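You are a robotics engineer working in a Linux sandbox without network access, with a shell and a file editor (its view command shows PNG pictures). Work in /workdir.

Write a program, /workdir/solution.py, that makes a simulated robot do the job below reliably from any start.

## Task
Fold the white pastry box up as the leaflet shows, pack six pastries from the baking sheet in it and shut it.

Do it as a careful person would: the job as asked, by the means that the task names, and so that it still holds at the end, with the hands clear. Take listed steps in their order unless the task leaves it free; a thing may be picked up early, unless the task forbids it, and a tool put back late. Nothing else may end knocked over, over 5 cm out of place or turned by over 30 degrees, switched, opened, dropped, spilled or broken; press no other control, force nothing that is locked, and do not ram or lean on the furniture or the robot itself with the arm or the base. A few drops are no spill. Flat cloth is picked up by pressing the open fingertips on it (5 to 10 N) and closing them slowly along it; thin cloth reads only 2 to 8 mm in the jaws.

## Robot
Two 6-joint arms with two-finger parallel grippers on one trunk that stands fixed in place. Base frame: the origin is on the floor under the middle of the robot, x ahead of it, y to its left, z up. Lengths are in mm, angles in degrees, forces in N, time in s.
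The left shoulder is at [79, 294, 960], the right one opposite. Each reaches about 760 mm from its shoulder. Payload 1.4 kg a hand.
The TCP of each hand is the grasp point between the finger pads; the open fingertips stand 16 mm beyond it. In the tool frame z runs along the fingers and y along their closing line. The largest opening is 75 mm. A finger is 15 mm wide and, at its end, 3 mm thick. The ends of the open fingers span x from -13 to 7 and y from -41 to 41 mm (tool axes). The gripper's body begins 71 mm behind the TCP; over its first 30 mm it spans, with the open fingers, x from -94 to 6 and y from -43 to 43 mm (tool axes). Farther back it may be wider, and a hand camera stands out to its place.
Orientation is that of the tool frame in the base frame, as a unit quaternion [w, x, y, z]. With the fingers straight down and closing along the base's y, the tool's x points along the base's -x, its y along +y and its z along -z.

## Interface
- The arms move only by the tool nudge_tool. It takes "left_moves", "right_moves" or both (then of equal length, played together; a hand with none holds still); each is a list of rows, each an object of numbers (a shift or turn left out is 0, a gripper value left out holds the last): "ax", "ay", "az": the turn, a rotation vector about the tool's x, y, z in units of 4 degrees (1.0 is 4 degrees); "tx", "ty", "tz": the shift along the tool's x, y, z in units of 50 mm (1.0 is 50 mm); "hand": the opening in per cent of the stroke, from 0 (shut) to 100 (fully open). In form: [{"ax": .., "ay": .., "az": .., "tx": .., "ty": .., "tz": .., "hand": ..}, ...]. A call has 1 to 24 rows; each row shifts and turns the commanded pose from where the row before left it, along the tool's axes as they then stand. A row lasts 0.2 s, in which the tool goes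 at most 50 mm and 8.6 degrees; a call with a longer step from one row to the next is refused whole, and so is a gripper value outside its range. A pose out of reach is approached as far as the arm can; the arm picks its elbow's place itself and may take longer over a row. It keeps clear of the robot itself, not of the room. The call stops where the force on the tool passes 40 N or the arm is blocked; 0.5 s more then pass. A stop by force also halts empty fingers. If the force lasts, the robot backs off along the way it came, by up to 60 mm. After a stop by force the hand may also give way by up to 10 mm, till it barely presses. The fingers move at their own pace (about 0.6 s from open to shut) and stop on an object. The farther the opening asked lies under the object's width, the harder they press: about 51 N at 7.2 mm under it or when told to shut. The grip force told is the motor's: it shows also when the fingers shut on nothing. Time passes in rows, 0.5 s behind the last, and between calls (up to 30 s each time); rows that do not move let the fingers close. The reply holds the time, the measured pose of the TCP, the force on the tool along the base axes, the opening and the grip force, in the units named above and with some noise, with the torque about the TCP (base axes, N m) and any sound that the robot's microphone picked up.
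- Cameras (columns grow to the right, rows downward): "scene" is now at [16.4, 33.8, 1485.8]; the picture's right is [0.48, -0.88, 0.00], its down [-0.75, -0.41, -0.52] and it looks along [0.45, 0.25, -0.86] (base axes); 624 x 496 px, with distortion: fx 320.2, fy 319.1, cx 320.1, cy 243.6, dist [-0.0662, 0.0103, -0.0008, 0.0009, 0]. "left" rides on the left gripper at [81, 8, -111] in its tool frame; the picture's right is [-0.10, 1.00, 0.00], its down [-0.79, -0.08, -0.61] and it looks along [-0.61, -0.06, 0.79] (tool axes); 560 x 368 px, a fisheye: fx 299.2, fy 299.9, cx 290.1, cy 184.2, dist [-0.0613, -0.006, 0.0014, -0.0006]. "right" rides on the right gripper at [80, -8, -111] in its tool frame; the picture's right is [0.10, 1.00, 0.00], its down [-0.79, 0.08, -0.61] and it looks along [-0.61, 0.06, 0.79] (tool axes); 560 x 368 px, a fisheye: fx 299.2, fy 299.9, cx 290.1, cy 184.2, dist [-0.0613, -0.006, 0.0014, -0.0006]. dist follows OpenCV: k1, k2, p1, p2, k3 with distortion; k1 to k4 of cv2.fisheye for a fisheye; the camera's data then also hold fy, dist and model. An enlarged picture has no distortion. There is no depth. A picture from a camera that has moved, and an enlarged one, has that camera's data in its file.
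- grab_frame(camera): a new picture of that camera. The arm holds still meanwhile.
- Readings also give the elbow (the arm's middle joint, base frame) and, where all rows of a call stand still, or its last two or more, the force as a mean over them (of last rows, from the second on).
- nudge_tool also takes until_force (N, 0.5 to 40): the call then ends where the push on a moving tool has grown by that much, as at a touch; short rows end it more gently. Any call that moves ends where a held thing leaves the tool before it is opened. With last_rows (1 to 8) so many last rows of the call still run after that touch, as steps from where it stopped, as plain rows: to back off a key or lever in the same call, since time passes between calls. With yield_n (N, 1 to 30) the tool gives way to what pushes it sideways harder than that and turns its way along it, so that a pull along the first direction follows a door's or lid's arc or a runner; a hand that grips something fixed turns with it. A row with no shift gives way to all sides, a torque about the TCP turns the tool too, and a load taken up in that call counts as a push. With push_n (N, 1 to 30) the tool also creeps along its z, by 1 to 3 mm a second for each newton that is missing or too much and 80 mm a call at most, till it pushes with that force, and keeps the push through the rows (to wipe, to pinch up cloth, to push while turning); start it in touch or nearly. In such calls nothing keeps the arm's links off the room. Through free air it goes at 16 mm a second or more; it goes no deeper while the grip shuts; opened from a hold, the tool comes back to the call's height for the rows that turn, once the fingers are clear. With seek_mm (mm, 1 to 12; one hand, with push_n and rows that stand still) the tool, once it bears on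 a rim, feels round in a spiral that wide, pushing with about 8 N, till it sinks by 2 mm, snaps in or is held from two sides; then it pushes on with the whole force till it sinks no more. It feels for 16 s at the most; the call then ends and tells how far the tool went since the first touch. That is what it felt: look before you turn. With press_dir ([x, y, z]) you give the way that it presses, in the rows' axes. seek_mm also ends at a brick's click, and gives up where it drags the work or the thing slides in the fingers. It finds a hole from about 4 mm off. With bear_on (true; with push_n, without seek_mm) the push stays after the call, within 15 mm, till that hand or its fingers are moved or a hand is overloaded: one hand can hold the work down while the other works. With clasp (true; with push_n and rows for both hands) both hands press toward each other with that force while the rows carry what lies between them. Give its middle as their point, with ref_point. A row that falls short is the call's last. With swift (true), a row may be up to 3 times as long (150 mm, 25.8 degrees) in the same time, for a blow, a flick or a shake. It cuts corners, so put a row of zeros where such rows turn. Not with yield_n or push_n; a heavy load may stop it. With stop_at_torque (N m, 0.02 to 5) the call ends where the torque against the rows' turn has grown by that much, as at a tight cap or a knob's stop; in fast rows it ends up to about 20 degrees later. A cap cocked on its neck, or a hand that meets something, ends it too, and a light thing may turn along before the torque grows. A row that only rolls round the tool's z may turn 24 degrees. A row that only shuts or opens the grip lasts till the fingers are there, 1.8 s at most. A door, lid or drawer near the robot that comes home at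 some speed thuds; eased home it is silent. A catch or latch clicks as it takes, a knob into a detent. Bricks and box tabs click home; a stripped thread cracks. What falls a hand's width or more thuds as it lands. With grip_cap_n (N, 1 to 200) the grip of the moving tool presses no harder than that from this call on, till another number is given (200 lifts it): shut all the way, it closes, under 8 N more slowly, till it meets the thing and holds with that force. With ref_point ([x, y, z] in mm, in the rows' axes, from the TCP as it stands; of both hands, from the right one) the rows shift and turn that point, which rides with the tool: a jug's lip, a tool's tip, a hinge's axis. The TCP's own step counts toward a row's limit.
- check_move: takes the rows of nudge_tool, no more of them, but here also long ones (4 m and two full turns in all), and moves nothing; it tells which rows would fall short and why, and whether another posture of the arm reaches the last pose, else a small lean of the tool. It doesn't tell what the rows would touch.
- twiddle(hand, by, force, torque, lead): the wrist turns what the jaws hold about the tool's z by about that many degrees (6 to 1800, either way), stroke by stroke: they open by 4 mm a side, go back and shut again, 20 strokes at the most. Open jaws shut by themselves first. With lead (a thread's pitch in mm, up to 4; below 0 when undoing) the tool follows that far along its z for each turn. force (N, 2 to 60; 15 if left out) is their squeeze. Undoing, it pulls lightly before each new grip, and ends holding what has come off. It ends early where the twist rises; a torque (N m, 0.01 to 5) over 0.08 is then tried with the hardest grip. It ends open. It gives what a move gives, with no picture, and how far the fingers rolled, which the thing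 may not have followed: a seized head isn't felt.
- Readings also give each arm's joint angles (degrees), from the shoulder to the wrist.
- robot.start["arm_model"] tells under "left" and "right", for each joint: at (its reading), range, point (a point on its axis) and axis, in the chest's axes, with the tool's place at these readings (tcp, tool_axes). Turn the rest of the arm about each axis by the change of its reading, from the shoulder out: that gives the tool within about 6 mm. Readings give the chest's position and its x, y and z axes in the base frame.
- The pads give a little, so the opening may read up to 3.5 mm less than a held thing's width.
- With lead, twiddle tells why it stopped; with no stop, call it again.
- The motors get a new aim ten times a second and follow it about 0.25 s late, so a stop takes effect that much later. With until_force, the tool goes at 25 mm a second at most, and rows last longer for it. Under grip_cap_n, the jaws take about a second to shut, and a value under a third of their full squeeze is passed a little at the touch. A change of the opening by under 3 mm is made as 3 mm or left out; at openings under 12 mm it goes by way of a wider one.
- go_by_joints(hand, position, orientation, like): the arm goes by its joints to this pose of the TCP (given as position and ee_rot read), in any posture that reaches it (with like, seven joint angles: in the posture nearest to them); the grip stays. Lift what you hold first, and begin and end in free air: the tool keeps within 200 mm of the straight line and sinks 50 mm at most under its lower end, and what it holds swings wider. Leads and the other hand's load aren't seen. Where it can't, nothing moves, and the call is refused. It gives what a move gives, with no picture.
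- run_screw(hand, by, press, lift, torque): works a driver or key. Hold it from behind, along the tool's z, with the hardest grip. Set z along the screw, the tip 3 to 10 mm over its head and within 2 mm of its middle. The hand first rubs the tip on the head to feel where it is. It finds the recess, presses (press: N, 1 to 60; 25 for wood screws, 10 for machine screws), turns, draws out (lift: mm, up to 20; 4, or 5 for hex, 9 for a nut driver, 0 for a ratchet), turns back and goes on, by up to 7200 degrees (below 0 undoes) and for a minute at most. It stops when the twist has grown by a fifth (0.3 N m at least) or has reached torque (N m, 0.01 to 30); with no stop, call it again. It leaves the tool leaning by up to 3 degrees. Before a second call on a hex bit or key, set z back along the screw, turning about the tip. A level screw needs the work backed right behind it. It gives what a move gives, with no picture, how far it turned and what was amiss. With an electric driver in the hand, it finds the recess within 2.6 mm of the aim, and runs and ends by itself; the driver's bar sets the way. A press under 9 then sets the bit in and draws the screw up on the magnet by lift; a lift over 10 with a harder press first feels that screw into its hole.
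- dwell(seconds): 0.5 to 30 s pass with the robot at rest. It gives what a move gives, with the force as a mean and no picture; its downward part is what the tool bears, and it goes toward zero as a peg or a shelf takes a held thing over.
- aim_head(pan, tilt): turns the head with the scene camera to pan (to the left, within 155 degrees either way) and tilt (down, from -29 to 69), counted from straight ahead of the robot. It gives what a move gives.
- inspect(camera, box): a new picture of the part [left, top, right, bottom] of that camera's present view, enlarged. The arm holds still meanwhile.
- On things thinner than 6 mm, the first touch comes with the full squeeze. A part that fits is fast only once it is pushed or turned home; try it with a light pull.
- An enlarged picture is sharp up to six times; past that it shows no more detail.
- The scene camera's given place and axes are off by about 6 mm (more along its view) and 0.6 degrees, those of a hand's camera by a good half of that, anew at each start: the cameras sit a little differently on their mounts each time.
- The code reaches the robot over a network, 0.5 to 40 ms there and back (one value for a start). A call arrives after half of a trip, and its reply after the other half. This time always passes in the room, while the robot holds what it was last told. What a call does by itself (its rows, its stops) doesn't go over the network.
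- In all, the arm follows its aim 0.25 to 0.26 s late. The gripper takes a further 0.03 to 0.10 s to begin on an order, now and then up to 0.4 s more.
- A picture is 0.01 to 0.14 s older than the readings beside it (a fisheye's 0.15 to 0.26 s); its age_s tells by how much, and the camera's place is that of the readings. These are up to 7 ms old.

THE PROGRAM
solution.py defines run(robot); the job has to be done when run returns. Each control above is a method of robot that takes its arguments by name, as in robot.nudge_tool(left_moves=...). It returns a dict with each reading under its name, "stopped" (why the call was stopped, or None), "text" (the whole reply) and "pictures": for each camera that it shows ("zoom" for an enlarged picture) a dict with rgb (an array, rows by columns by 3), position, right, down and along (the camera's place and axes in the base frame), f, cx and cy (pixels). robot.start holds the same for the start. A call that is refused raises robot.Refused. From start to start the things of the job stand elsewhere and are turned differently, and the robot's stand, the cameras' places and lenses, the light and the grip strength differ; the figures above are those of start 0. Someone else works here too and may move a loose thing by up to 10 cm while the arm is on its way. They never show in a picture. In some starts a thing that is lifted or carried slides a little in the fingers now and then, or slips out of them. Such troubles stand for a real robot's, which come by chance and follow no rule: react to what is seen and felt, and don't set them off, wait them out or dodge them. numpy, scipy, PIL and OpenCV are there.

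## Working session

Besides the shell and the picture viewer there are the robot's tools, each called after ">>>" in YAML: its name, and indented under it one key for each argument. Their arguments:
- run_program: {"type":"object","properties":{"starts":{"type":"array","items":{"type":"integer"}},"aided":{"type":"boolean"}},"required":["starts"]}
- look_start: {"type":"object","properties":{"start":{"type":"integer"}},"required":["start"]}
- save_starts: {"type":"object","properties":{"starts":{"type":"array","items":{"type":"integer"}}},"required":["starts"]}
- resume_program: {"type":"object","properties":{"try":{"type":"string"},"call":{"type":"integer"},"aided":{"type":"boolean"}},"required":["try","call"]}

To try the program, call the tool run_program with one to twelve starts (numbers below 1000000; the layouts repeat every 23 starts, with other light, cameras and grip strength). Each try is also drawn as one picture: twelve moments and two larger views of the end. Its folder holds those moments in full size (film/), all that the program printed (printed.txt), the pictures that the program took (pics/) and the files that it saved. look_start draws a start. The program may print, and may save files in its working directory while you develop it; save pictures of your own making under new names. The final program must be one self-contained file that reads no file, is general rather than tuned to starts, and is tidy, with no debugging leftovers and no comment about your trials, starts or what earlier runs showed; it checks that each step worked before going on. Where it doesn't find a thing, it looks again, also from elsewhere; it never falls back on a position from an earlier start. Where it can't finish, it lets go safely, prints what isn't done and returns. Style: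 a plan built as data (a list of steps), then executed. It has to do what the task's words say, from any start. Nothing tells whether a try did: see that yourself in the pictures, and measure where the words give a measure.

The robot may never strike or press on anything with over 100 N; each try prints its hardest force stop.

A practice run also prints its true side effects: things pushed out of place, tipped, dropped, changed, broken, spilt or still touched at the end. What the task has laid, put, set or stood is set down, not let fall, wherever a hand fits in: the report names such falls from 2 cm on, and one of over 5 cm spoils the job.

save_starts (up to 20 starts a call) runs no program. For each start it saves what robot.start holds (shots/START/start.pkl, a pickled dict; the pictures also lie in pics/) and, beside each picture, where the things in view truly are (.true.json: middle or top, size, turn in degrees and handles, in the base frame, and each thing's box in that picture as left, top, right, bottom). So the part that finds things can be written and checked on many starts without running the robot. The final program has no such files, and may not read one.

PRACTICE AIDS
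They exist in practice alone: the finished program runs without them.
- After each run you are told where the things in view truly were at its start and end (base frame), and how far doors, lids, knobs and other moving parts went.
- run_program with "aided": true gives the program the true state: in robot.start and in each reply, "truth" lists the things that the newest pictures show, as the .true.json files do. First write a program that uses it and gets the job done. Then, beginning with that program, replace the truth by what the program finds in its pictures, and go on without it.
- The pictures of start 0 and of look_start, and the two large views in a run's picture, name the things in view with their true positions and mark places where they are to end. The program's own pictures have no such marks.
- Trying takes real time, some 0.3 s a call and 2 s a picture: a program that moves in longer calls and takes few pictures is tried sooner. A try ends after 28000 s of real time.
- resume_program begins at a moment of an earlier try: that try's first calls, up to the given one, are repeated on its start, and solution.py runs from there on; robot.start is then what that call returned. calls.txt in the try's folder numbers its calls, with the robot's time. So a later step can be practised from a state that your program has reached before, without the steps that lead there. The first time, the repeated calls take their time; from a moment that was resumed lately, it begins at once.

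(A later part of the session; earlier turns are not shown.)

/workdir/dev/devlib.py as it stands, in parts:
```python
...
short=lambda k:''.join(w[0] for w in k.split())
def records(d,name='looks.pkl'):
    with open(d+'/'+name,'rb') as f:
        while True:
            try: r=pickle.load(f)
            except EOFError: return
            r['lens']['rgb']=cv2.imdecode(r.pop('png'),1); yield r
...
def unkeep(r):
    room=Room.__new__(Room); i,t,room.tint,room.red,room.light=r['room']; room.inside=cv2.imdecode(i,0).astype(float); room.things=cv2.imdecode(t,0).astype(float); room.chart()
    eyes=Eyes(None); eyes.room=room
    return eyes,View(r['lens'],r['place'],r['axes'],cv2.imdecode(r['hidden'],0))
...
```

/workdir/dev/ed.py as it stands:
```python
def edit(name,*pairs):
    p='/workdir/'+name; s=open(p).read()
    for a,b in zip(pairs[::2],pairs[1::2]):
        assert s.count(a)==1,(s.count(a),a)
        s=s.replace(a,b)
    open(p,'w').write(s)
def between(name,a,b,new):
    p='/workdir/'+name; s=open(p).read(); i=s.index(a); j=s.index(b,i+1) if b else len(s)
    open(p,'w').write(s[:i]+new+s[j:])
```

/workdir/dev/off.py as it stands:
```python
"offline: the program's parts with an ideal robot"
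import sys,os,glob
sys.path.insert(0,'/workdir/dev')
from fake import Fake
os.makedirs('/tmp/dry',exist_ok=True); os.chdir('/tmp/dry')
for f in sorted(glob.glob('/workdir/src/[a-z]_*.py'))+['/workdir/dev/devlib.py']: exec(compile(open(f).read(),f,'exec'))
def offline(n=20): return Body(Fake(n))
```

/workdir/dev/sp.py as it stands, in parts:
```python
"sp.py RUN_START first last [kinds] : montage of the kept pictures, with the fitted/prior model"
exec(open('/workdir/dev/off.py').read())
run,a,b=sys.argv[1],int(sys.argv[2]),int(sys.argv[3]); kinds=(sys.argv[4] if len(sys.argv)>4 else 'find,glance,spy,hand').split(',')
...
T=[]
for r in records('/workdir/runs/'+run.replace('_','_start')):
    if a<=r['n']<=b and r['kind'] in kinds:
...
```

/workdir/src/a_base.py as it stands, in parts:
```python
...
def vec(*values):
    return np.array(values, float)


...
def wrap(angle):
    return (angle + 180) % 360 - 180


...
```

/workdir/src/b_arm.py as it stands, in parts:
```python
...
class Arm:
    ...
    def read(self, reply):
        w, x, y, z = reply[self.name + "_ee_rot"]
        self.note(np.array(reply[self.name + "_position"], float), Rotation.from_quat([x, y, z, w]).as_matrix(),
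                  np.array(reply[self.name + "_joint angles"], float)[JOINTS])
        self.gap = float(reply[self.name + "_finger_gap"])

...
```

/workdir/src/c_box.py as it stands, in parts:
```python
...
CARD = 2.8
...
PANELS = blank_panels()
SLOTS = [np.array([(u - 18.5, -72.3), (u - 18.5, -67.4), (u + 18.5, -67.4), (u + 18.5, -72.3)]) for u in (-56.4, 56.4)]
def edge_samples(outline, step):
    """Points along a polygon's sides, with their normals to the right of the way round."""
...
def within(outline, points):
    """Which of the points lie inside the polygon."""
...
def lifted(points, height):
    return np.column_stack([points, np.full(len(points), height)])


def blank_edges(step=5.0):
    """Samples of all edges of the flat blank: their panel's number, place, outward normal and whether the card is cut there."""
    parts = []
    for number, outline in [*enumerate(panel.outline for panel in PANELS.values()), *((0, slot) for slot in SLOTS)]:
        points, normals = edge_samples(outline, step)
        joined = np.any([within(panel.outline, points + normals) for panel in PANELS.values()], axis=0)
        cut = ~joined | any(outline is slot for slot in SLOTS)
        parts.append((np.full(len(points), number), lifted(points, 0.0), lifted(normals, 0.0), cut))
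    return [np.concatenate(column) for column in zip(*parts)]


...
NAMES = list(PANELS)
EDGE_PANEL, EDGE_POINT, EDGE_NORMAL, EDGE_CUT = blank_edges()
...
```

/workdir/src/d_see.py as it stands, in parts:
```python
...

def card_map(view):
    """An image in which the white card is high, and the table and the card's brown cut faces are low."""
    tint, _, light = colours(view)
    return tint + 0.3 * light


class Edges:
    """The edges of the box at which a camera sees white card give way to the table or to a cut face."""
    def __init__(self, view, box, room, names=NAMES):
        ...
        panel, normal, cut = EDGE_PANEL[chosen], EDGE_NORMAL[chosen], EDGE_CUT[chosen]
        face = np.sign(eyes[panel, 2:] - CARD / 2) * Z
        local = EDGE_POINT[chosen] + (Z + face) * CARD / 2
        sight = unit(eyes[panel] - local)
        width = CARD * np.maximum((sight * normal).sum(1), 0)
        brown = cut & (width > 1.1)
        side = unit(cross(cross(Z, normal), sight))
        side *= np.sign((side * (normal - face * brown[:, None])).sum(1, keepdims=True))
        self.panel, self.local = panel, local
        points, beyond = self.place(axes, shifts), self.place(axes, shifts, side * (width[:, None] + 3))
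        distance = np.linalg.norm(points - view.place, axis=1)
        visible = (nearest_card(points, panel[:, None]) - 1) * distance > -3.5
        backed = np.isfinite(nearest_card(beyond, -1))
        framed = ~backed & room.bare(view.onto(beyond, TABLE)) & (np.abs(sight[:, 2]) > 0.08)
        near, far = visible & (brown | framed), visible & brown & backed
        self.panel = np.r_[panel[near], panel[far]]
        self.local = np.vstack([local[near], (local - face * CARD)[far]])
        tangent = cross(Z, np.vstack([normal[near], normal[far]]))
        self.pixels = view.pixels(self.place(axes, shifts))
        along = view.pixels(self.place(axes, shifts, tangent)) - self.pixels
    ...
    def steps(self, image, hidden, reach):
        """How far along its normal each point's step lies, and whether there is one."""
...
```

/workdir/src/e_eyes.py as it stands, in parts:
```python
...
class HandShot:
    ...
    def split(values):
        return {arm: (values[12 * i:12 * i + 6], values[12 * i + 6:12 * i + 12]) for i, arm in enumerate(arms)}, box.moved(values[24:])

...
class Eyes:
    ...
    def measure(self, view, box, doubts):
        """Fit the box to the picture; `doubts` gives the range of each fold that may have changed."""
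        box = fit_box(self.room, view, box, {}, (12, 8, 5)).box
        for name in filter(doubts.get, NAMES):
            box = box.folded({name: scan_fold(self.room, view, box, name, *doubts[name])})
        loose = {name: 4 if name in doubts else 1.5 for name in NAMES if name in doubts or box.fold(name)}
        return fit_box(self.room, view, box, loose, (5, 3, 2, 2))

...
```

View /tmp/m.png

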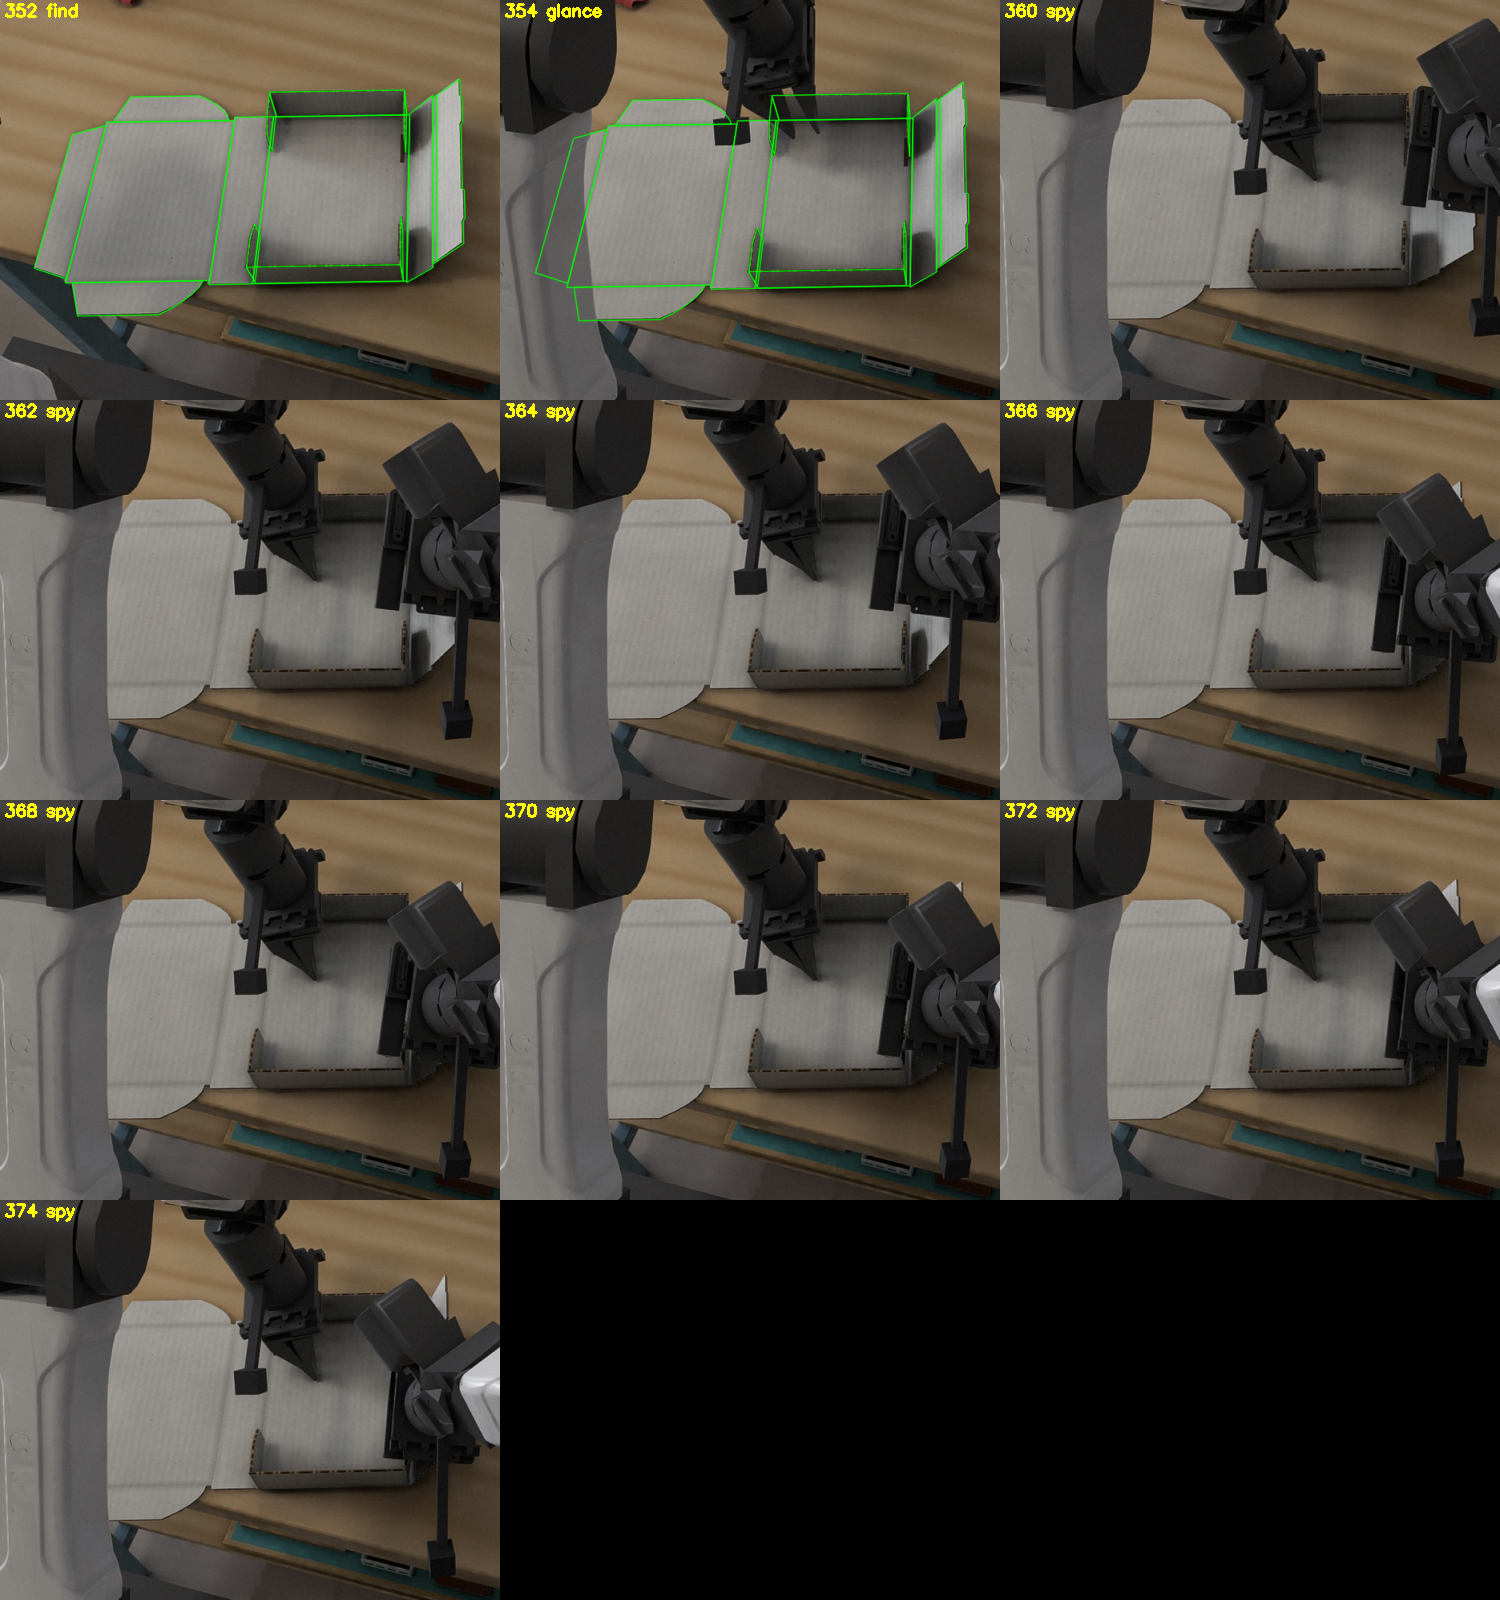

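```bash
cd /workdir; dev/mk '
def run(robot):
    G.robot=robot=Counted(robot); body=Body(robot); L,R=body.arms
    def show(t):
        log(t,*[(a.name,np.round(a.told-a.slack-a.q,2).tolist(),a.miss()) for a in body.arms])
    def rest(): body.move({a:[a.aim] for a in body.arms},rest=1)
    def sync(a):
        tcp,axes=a.chain(a.told)[:2]; x,y,z,w=Rotation.from_matrix(axes).as_quat()
        r=robot.go_by_joints(hand=a.name,position=list(map(float,tcp)),orientation=[float(w),float(x),float(y),float(z)],like=[float(v) for v in body.reply[a.name+"_joint angles"]]); body.take(r); log(r["stopped"],r["text"][:150].replace("\n"," "))
    body.park(L,R); show("park"); rest(); show("rest")
    for k in range(2):
        body.travel({L:Aim(vec(400,300-100*k,860),downward(40*k,10),0),R:Aim(vec(480,-100-100*k,900),downward(30-50*k,20),0)}); show("out"); body.park(L,R); show("park")
    sync(L); sync(R); show("sync"); 
    body.travel({L:Aim(vec(400,300,860),downward(0,10),0),R:Aim(vec(480,-100,900),downward(30,20),0)}); show("out"); body.park(L,R); show("park")
    p=Aim(vec(400,200,743),downward(0,10),0,force=-Z*15); q=Aim(vec(440,60,743),downward(40,40),0,force=-Z*12)
    body.travel({L:above(p),R:above(q)}); body.go(L,p.idle(),p,pace=10); show("left presses"); body.go(R,q.idle(),q,pace=10); show("both")
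    try: body.go(R,replace(q,force=-Z*33),pace=10,rest=8)
    except Stopped as e: log(e)
    show("after"); body.go(L,L.over(p,900)); body.go(R,R.over(q,860)); body.park(L,R); show("park")
    sync(L); sync(R); show("sync")
    body.travel({L:Aim(vec(400,300,860),downward(0,10),0),R:Aim(vec(480,-100,900),downward(30,20),0)}); show("out"); body.park(L,R); show("park")
'
```

```text
built
```

>>> run_program:
  starts: [20]
  aided: true

```text
start 20: the program ran to its end; ended at 59 s after 21 calls; force stops 0; side effects: none; picture: runs/062_start20/film.png
truly, at the start (base frame, mm): white pastry box middle [400.0, 192.0, 741.0], turned -70.0 degrees; pastry middle [473.0, -276.0, 753.0], turned -50.0 degrees; white pastry box inside top [402.0, 192.0, 743.0], turned -70.0 degrees; pastry middle [435.0, -173.0, 753.0], turned -81.0 degrees; pastry middle [539.0, -135.0, 753.0], turned -74.0 degrees; pastry middle [468.0, -102.0, 753.0], turned 19.0 degrees; pastry middle [402.0, -243.0, 753.0], turned 92.0 degrees; pastry middle [506.0, -205.0, 753.0], turned 41.0 degrees; white pastry box inner wall middle [261.0, 142.0, 741.0], turned to -0.0 degrees (shut 90.0, open 0.0); white pastry box wall top middle [284.0, 150.0, 741.0], turned to -0.0 degrees (shut 90.0, open 0.0); white pastry box front wall middle [307.0, 159.0, 741.0], turned to -0.0 degrees (shut 90.0, open 0.0); white pastry box right front ear middle [347.0, 42.0, 741.0], turned to 0.0 degrees (shut 90.0, open 0.0); white pastry box right side middle [441.0, 76.0, 741.0], turned to 0.0 degrees (shut 90.0, open 0.0); white pastry box left front ear middle [264.0, 274.0, 741.0], turned to -0.0 degrees (shut 90.0, open 0.0); white pastry box left side middle [359.0, 308.0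, 741.0], turned to 0.0 degrees (shut 90.0, open 0.0); white pastry box back wall middle [493.0, 225.0, 741.0], turned to -0.0 degrees (shut 90.0, open 0.0)
truly, at the end (base frame, mm): white pastry box middle [400.0, 192.0, 742.0], turned -70.0 degrees; pastry middle [473.0, -276.0, 753.0], turned -50.0 degrees; white pastry box inside top [401.0, 192.0, 743.0], turned -70.0 degrees; pastry middle [435.0, -173.0, 753.0], turned -81.0 degrees; pastry middle [539.0, -135.0, 753.0], turned -74.0 degrees; pastry middle [468.0, -102.0, 753.0], turned 19.0 degrees; pastry middle [402.0, -243.0, 753.0], turned 92.0 degrees; pastry middle [506.0, -205.0, 753.0], turned 41.0 degrees; white pastry box left side middle [358.0, 308.0, 742.0], turned to 0.0 degrees (shut 90.0, open 0.0); white pastry box left back ear middle [451.0, 340.0, 742.0], turned to 0.0 degrees (shut 90.0, open 0.0); white pastry box left front ear middle [264.0, 274.0, 742.0], turned to 0.0 degrees (shut 90.0, open 0.0); white pastry box left lid wing middle [545.0, 363.0, 741.0], turned to 0.0 degrees (shut 90.0, open 0.0); white pastry box back wall middle [492.0, 225.0, 742.0], turned to -0.0 degrees (shut 90.0, open 0.0); baking sheet middle [471.0, -189.0, 744.0], turned 65.0 degrees; white pastry box front wall middle [307.0, 159.0, 742.0], turned to 0.0 degrees (shut 90.0, open 0.0); white pastry box wall top middle [284.0, 150.0, 742.0], turned to -0.0 degrees (shut 90.0, open 0.0)
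truly, parts that move: white pastry box inner wall turns from 90 (shut) to 0 (open) degrees: -0 at the start, -0 to -0 on the way, -0 at the end; white pastry box wall top turns from 90 (shut) to 0 (open) degrees: -0 at the start, -0 to -0 on the way, -0 at the end; white pastry box front wall turns from 90 (shut) to 0 (open) degrees: -0 at the start, -0 to -0 on the way, 0 at the end; white pastry box right front ear turns from 90 (shut) to 0 (open) degrees: 0 at the start, 0 to 0.3 on the way, 0.3 at the end; white pastry box right side turns from 90 (shut) to 0 (open) degrees: 0 at the start, 0 to 0 on the way, -0 at the end; white pastry box left front ear turns from 90 (shut) to 0 (open) degrees: -0 at the start, -0 to -0 on the way, 0 at the end; white pastry box left side turns from 90 (shut) to 0 (open) degrees: 0 at the start, 0 to 0 on the way, 0 at the end; white pastry box back wall turns from 90 (shut) to 0 (open) degrees: -0 at the start, -0 to -0 on the way, -0 at the end
```

```bash
cd /workdir; W=220 dev/lg 062_20 | sed 's/array//g'; cat runs/062_start20/calls.txt | sed -n 8,14p
```

```text
park ('left', [0.07, 0.39, -0.83, 0.53, -0.08, 0.16], ([-1.8, -0.6, -1.9])) ('right', [0.05, -0.24, -0.12, -0.11, 0.02, 0.14], ([-1.1, 0.6, -2. ]))
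rest ('left', [0.07, 0.3, -0.74, 0.44, -0.13, 0.17], ([-2. , -0.5, -2. ])) ('right', [0.05, -0.24, -0.12, -0.11, 0.02, 0.14], ([-1.1, 0.6, -2. ]))
out ('left', [-0.1, 0.1, -0.45, 0.34, -0.13, -0.09], ([-1.2, -0.3, -1.3])) ('right', [-0.07, -0.46, 0.89, -0.21, -0.08, -0.22], ([2.5, 1.8, 0.9]))
park ('left', [0.03, 0.42, 0.02, -0.3, -0.17, 0.25], ([-1.6, -0.1, 2.3])) ('right', [0.08, 0.28, -0.48, -0.22, 0.22, 0.4], ([-2.6, 2.4, -1. ]))
out ('left', [-0.03, -0.18, 0.12, 0.21, 0.07, -0.04], ([ 1.3, -0.8, -0.6])) ('right', [0.11, 0.05, -0.18, 0.46, 0.17, 0.09], ([ 1.2, -0.1, -0.3]))
park ('left', [0.06, 0.18, -0.37, -0.23, 0.2, 0.28], ([-2.2, -2.2, -1. ])) ('right', [-0.02, 0.49, -0.36, -0.39, 0.1, 0.06], ([-2.4, 2.9, 0.7]))
None time_s: 20.8 left_position: [286.5, 517.3, 958.0] left_ee_rot: [0.128, -0.296, 0.946, 0.04] left_contact_force: [-0.3, -0.7, -0.5] left_wrist_torque: 
None time_s: 21.5 left_position: [286.1, 517.7, 958.2] left_ee_rot: [0.127, -0.296, 0.946, 0.041] left_contact_force: [0.5, 0.5, -0.6] left_wrist_torque: [
sync ('left', [0.03, 0.08, -0.2, -0.45, -0.02, 0.28], ([-2.7, -1.9, -0.8])) ('right', [0.09, 0.39, -0.31, -0.45, 0.07, 0.06], ([-2.9, 2.3, 0.4]))
out ('left', [0.08, -0.55, -0.14, 0.45, -0.02, -0.27], ([ 0.2, 0.3, -4. ])) ('right', [-0.18, 0.02, -0.03, 0.35, -0.16, -0.43], ([0.7, 1.9, 0.3]))
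park ('left', [-0.27, -0.05, 0.4, -0.04, -0.06, -0.07], ([2.4, 0.2, 1.8])) ('right', [-0.12, -0.28, -0.05, -0.08, 0.15, 0.1], ([ 0.2, 1.4, -1.9]))
left presses ('left', [-0.18, 3.16, 1.67, 0.02, -0.12, -0.27], ([-4.4, 1.2, -3.7])) ('right', [-0.05, -0.08, 0.64, -0.21, -0.08, -0.15], ([1.8, 2.2, 3. ]))
both ('left', [-0.14, 3.1, 1.7, 0.04, -0.12, -0.23], ([-4.2, 1.4, -4. ])) ('right', [-0.58, 5.12, 2.52, 8.38, -0.4, -0.44], ([-4.4, 3.8, 5.1]))
a move was stopped in row 7 (right hand): the arm was blocked (hand on something outside); the commanded pose is now the measured one
after ('left', [-0.12, 3.27, 1.78, -0.03, 0.07, -0.23], ([-3.5, 0.6, -2.7])) ('right', [0.0, 0.0, 0.0, 0.0, 0.0, 0.0], ([0., 0., 0.]))
ASTRAY left [0.3 3.2 1.2 0.8 0.3 0.3]
ASTRAY right [-0.1 -3. 1.9 -3.4 0.4 -0. ]
park ('left', [-0.08, 0.28, -0.18, -0.61, 0.33, -0.14], ([-1.6, -3.9, 0.4])) ('right', [-0.35, -0.83, 0.91, -0.48, 0.39, 0.17], ([ 3.8, 0.9, -0.2]))
None time_s: 51.0 left_position: [286.2, 517.1, 959.1] left_ee_rot: [0.129, -0.298, 0.945, 0.039] left_contact_force: [1.1, -1.1, 0.8] left_wrist_torque: [
None time_s: 51.8 left_position: [286.2, 517.0, 959.2] left_ee_rot: [0.129, -0.298, 0.945, 0.039] left_contact_force: [0.2, -0.6, 1.1] left_wrist_torque: [
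sync ('left', [0.11, 0.28, -0.2, -0.54, 0.28, 0.06], ([-2.5, -2.7, 0.3])) ('right', [0.08, 0.19, -0.42, -0.35, 0.27, 0.4], ([-2.7, 2.7, -1.2]))
out ('left', [-0.23, 0.13, 0.06, -0.07, 0.04, -0.58], ([ 0.2, -2.1, 1. ])) ('right', [0.07, -0.25, 0.35, 0.27, 0.11, -0.48], ([2.4, 1.3, 0.1]))
park ('left', [0.25, -0.13, 0.3, -0.17, 0.21, 0.53], ([-0.4, 1.4, 0.7])) ('right', [-0.36, 0.06, -0.15, -0.26, -0.02, -0.12], ([-0. , 3.1, -0.6]))
8 21.5 s go_by_joints
9 25.3 s nudge_tool
10 29.1 s nudge_tool
11 33.8 s nudge_tool
12 37.3 s nudge_tool
13 40.7 s nudge_tool
14 42.6 s nudge_tool
```

```bash
cd /workdir; cat > dev/um.py <<'E'
"um.py RUN_START:n ... : matched (green) and unmatched (red) edge points"
exec(open('/workdir/dev/off.py').read())
T=[]
for arg in sys.argv[1:]:
    run,n=arg.split(':')
    r=[r for r in records('/workdir/runs/'+run.replace('_','_start')) if r['n']==int(n) and r['kind'] in('find','glance','spy')][0]
    eyes,view=unkeep(r); t=time.time(); fit=eyes.measure(view,r.get('got') or r['prior'],r.get('doubts',{})); b=fit.box
    print(arg,fit.matched,fit.expected,vec(b.x,b.y,b.yaw),{short(k):round(v) for k,v in b.folds.items()},round(time.time()-t,2))
    e=Edges(view,b,eyes.room); off,found=e.steps(card_map(view),view.hidden,2); ok=found&(abs(off)<1.3)
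    print('  ',{short(NAMES[p]):f'{ok[e.panel==p].sum()}/{(e.panel==p).sum()}' for p in np.unique(e.panel)})
    k=1.4; im=cv2.resize(view.rgb,None,fx=k,fy=k,interpolation=cv2.INTER_CUBIC)
    for p,o in zip(e.pixels,ok): cv2.circle(im,tuple(((p+.5)*k-.5).round().astype(int)),1,(0,255,0) if o else (255,0,0),-1)
    T.append(cv2.resize(im,(874,694)))
T+=[T[0]*0]*(len(T)%2)
cv2.imwrite('/tmp/m.png',np.vstack([np.hstack(T[i:i+2]) for i in range(0,len(T),2)])[...,::-1])
E
OMP_NUM_THREADS=1 python3 dev/um.py 061_0:412 061_0:555 061_0:696 061_0:719
```

```text
061_0:412 345 512 [422.4 268.9  -6.3] {'rs': 89, 'ls': 88, 'lfe': 88, 'lbe': 91, 'rfe': 88, 'rbe': 89, 'fw': 92, 'wt': 91, 'iw': 101, 'bw': 17} 0.6
   {'b': '0/70', 'rs': '30/30', 'ls': '86/89', 'rfe': '2/35', 'lfe': '1/23', 'rbe': '24/25', 'lbe': '17/21', 'fw': '48/51', 'wt': '1/1', 'iw': '24/38', 'bw': '14/14', 'l': '6/7', 'rlw': '27/31', 'llw': '25/31', 'lf': '38/46'}
061_0:555 155 593 [431.8 275.1  -5.5] {'rs': 89, 'ls': 88, 'lfe': 85, 'lbe': 88, 'rfe': 86, 'rbe': 88, 'fw': 90, 'wt': 89, 'iw': 99, 'bw': 35, 'lf': 58, 'rlw': 91, 'llw': 94, 'l': 7} 0.76
   {'b': '2/70', 'rs': '24/30', 'ls': '74/89', 'rfe': '0/40', 'lfe': '0/32', 'rbe': '0/26', 'lbe': '0/21', 'fw': '1/51', 'wt': '1/2', 'iw': '0/36', 'bw': '1/15', 'l': '16/33', 'rlw': '8/31', 'llw': '28/71', 'lf': '0/46'}
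061_0:696 408 602 [430.3 252.7  -4.8] {'rs': 89, 'ls': 88, 'lfe': 86, 'lbe': 88, 'rfe': 86, 'rbe': 86, 'fw': 91, 'wt': 90, 'iw': 99, 'bw': 36, 'lf': 57, 'rlw': 91, 'llw': 102, 'l': 9} 0.14
   {'b': '40/70', 'rs': '28/30', 'ls': '70/89', 'rfe': '10/40', 'lfe': '9/32', 'rbe': '24/25', 'lbe': '19/21', 'fw': '5/51', 'wt': '2/2', 'iw': '25/37', 'bw': '13/15', 'l': '30/32', 'rlw': '28/31', 'llw': '65/81', 'lf': '41/46'}
061_0:719 359 513 [429.8 239.3  26.8] {'rs': 88, 'ls': 88, 'lfe': 86, 'lbe': 88, 'rfe': 86, 'rbe': 88, 'fw': 89, 'wt': 90, 'iw': 99, 'bw': 32, 'lf': 60, 'rlw': 91, 'llw': 102, 'l': 8} 0.18
   {'b': '2/32', 'rs': '30/33', 'ls': '83/89', 'rfe': '0/10', 'lfe': '2/9', 'rbe': '20/24', 'lbe': '14/20', 'fw': '1/49', 'wt': '41/42', 'iw': '1/8', 'bw': '15/16', 'l': '30/35', 'rlw': '27/31', 'llw': '49/69', 'lf': '43/46'}
```

View /tmp/m.png

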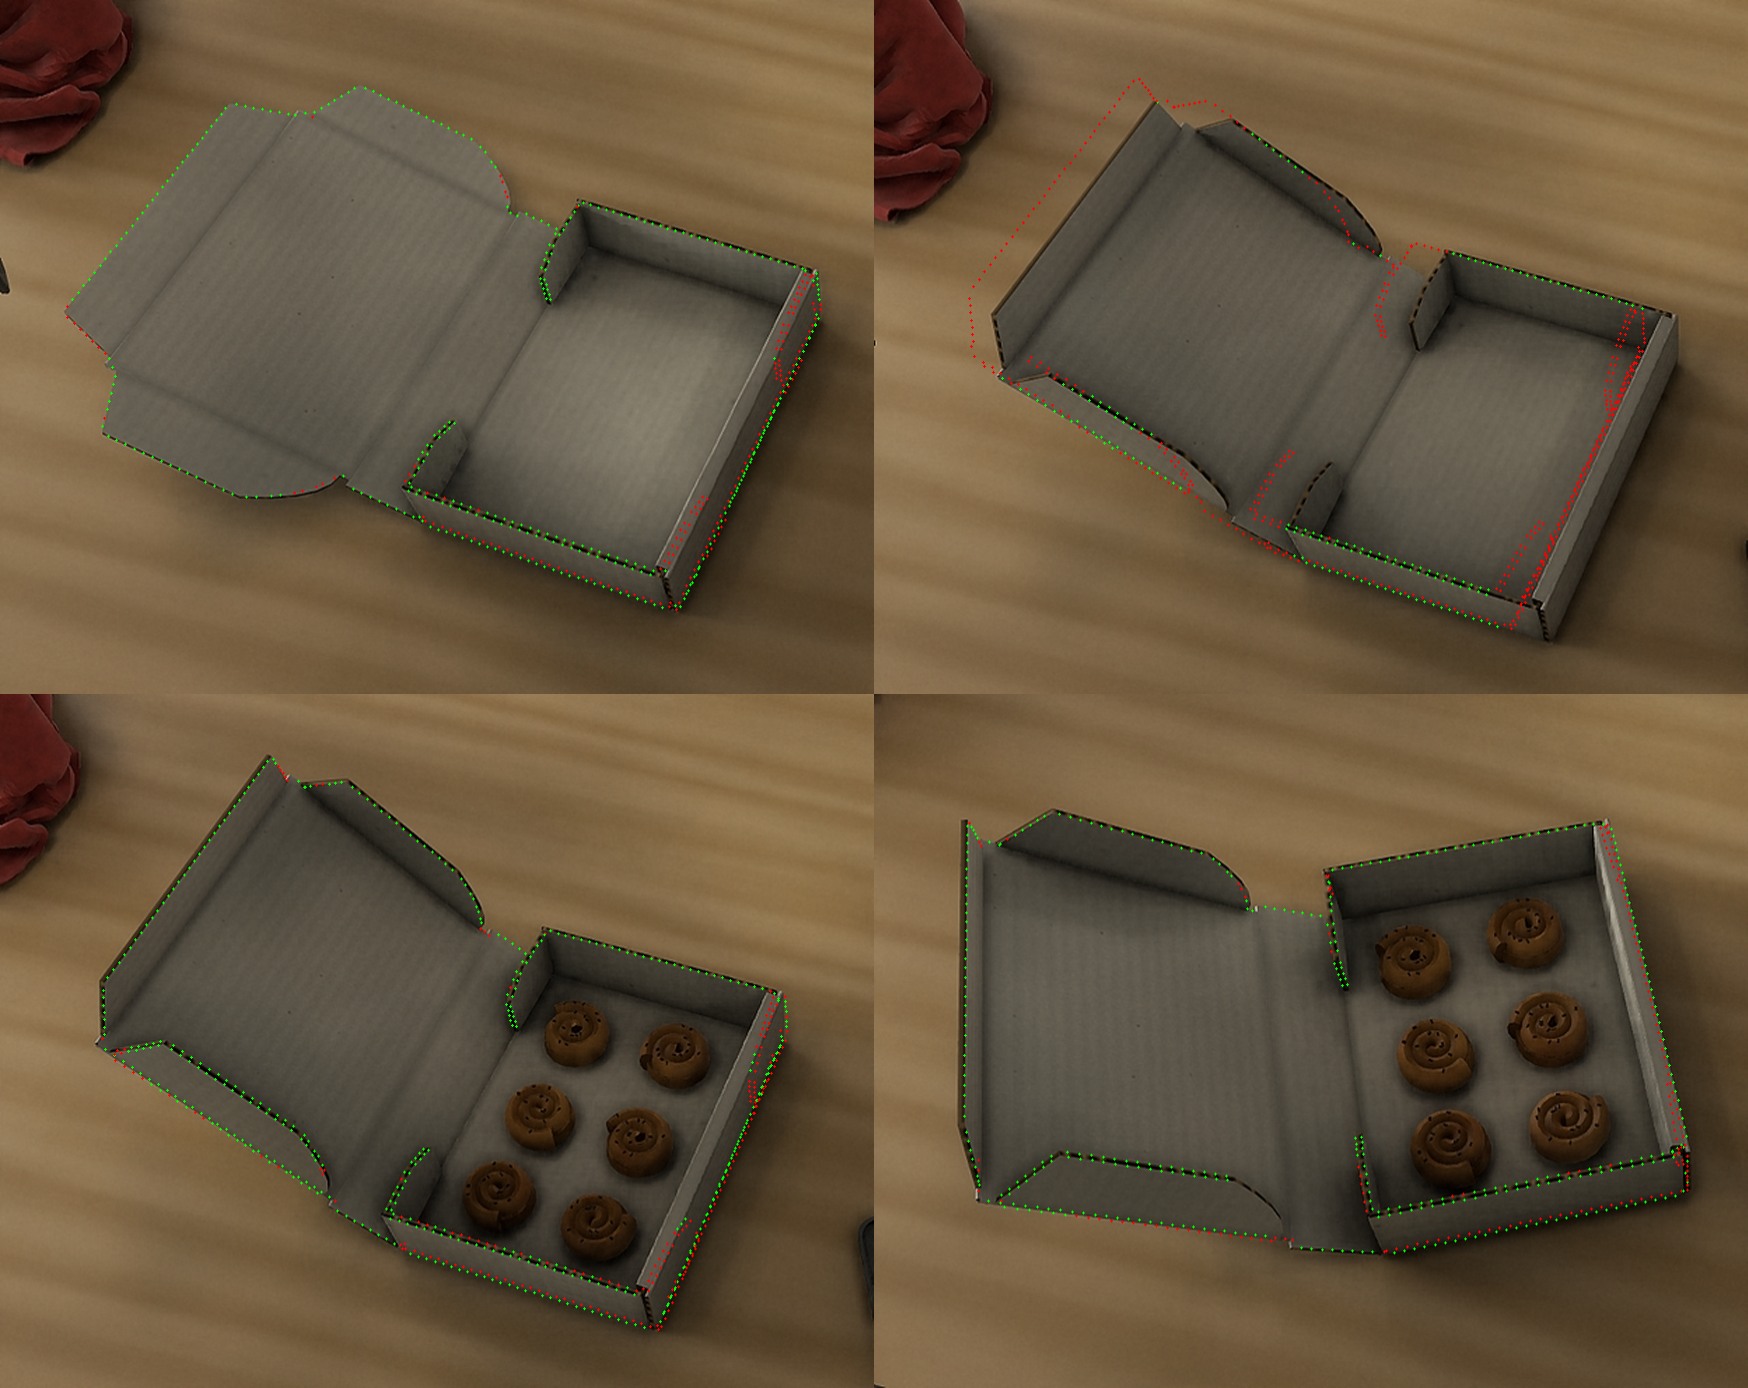

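```bash
cd /workdir; python3 - <<'E'
exec(open('/workdir/dev/ed.py').read())
edit('src/c_box.py','''    """Samples of all edges of the flat blank: their panel's number, place, outward normal and whether the card is cut there."""
    parts = []
    for number, outline in [*enumerate(panel.outline for panel in PANELS.values()), *((0, slot) for slot in SLOTS)]:
        points, normals = edge_samples(outline, step)
        joined = np.any([within(panel.outline, points + normals) for panel in PANELS.values()], axis=0)
        cut = ~joined | any(outline is slot for slot in SLOTS)
        parts.append((np.full(len(points), number), lifted(points, 0.0), lifted(normals, 0.0), cut))
    return [np.concatenate(column) for column in zip(*parts)]
''','''    """Samples of the blank's cuts and creases: their panel's number, place, outward normal and whether the card is cut there."""
    parts = []
    for number, outline in [*enumerate(panel.outline for panel in PANELS.values()), *((0, slot) for slot in SLOTS)]:
        points, normals = edge_samples(outline, step)
        joined = np.array([within(panel.outline, points + normals) for panel in PANELS.values()])
        cut = ~joined.any(0) | any(outline is slot for slot in SLOTS)
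        once = cut | joined[:number].any(0)
        parts.append([part[once] for part in (np.full(len(points), number), lifted(points, 0.0), lifted(normals, 0.0), cut)])
    return [np.concatenate(column) for column in zip(*parts)]
''')
edit('src/d_see.py','''        self.panel, self.local = panel, local
''','''        local = np.where(cut[:, None], local, EDGE_POINT[chosen] + (Z + ROUND * side) * CARD / 2)
        self.panel, self.local = panel, local
''','* distance > -3.5','* distance > -TOL',
'''def card_map(view):''','''ROUND, TOL = 1.0, 1.0


def card_map(view):''')
E
cat > dev/v21.py <<'E'
exec(open('/workdir/dev/off.py').read())
R=[r for d in('061_start0','061_start9','061_start20','061_start12') for r in list(r for r in records('/workdir/runs/'+d) if r['kind']=='find' and r['got'])[3::4]]
for ROUND,TOL in((1,3.5),(1,1),(1,.3),(.5,1),(1.4,1),(0,1)):
    M=[];E=[]; P={}
    for r in R:
        eyes,view=unkeep(r); fit=eyes.measure(view,r['got'],{}); t=r['truth']; M.append(fit.matched/fit.expected); E.append([fit.box.x-t.x,fit.box.y-t.y,wrap(fit.box.yaw-t.yaw)])
        e=Edges(view,fit.box,eyes.room); off,found=e.steps(card_map(view),view.hidden,2); ok=found&(abs(off)<1.3)
        for p in np.unique(e.panel): P[p]=P.get(p,0)+vec(ok[e.panel==p].sum(),(e.panel==p).sum())
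    print(ROUND,TOL,np.round(100*np.percentile(M,(0,10,50))),np.round(np.std(E,0),2).tolist(),' '.join(f'{short(NAMES[p])}:{v[0]/v[1]*100:.0f}({v[1]:.0f})' for p,v in sorted(P.items())))
E
OMP_NUM_THREADS=1 python3 dev/v21.py
```

```text
1 3.5 [66. 74. 94.] [0.65, 0.45, 0.25] b:52(56) rs:100(986) ls:96(1972) rfe:59(859) lfe:68(845) rbe:94(662) lbe:87(695) fw:60(648) wt:92(137) iw:89(1100) bw:92(331) l:85(169) rlw:93(967) llw:84(1127) lf:98(1358)
1 1 [68. 76. 94.] [0.63, 0.46, 0.25] b:52(56) rs:100(986) ls:96(1972) rfe:64(769) lfe:73(779) rbe:95(659) lbe:87(691) fw:61(615) wt:92(137) iw:89(1099) bw:92(331) l:85(169) rlw:93(967) llw:84(1127) lf:98(1358)
1 0.3 [69. 77. 94.] [0.63, 0.46, 0.25] b:52(56) rs:100(986) ls:96(1972) rfe:68(730) lfe:76(744) rbe:95(659) lbe:87(691) fw:61(615) wt:92(137) iw:89(1098) bw:92(331) l:85(169) rlw:93(967) llw:84(1127) lf:98(1358)
0.5 1 [75. 81. 95.] [0.52, 0.42, 0.26] b:52(56) rs:100(986) ls:99(1972) rfe:66(773) lfe:73(783) rbe:96(658) lbe:86(685) fw:75(614) wt:82(99) iw:90(1101) bw:91(331) l:86(169) rlw:93(967) llw:88(1127) lf:98(1358)
1.4 1 [65. 71. 90.] [0.76, 0.51, 0.25] b:52(56) rs:100(986) ls:89(1972) rfe:64(781) lfe:72(798) rbe:96(652) lbe:88(697) fw:35(672) wt:90(140) iw:90(1099) bw:91(332) l:84(169) rlw:93(968) llw:90(1127) lf:99(1358)
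0 1 [76. 79. 94.] [0.6, 0.53, 0.27] b:52(56) rs:100(986) ls:98(1972) rfe:68(767) lfe:75(767) rbe:97(653) lbe:87(682) fw:75(639) wt:82(95) iw:90(1059) bw:90(331) l:88(169) rlw:93(968) llw:87(1128) lf:98(1358)
```

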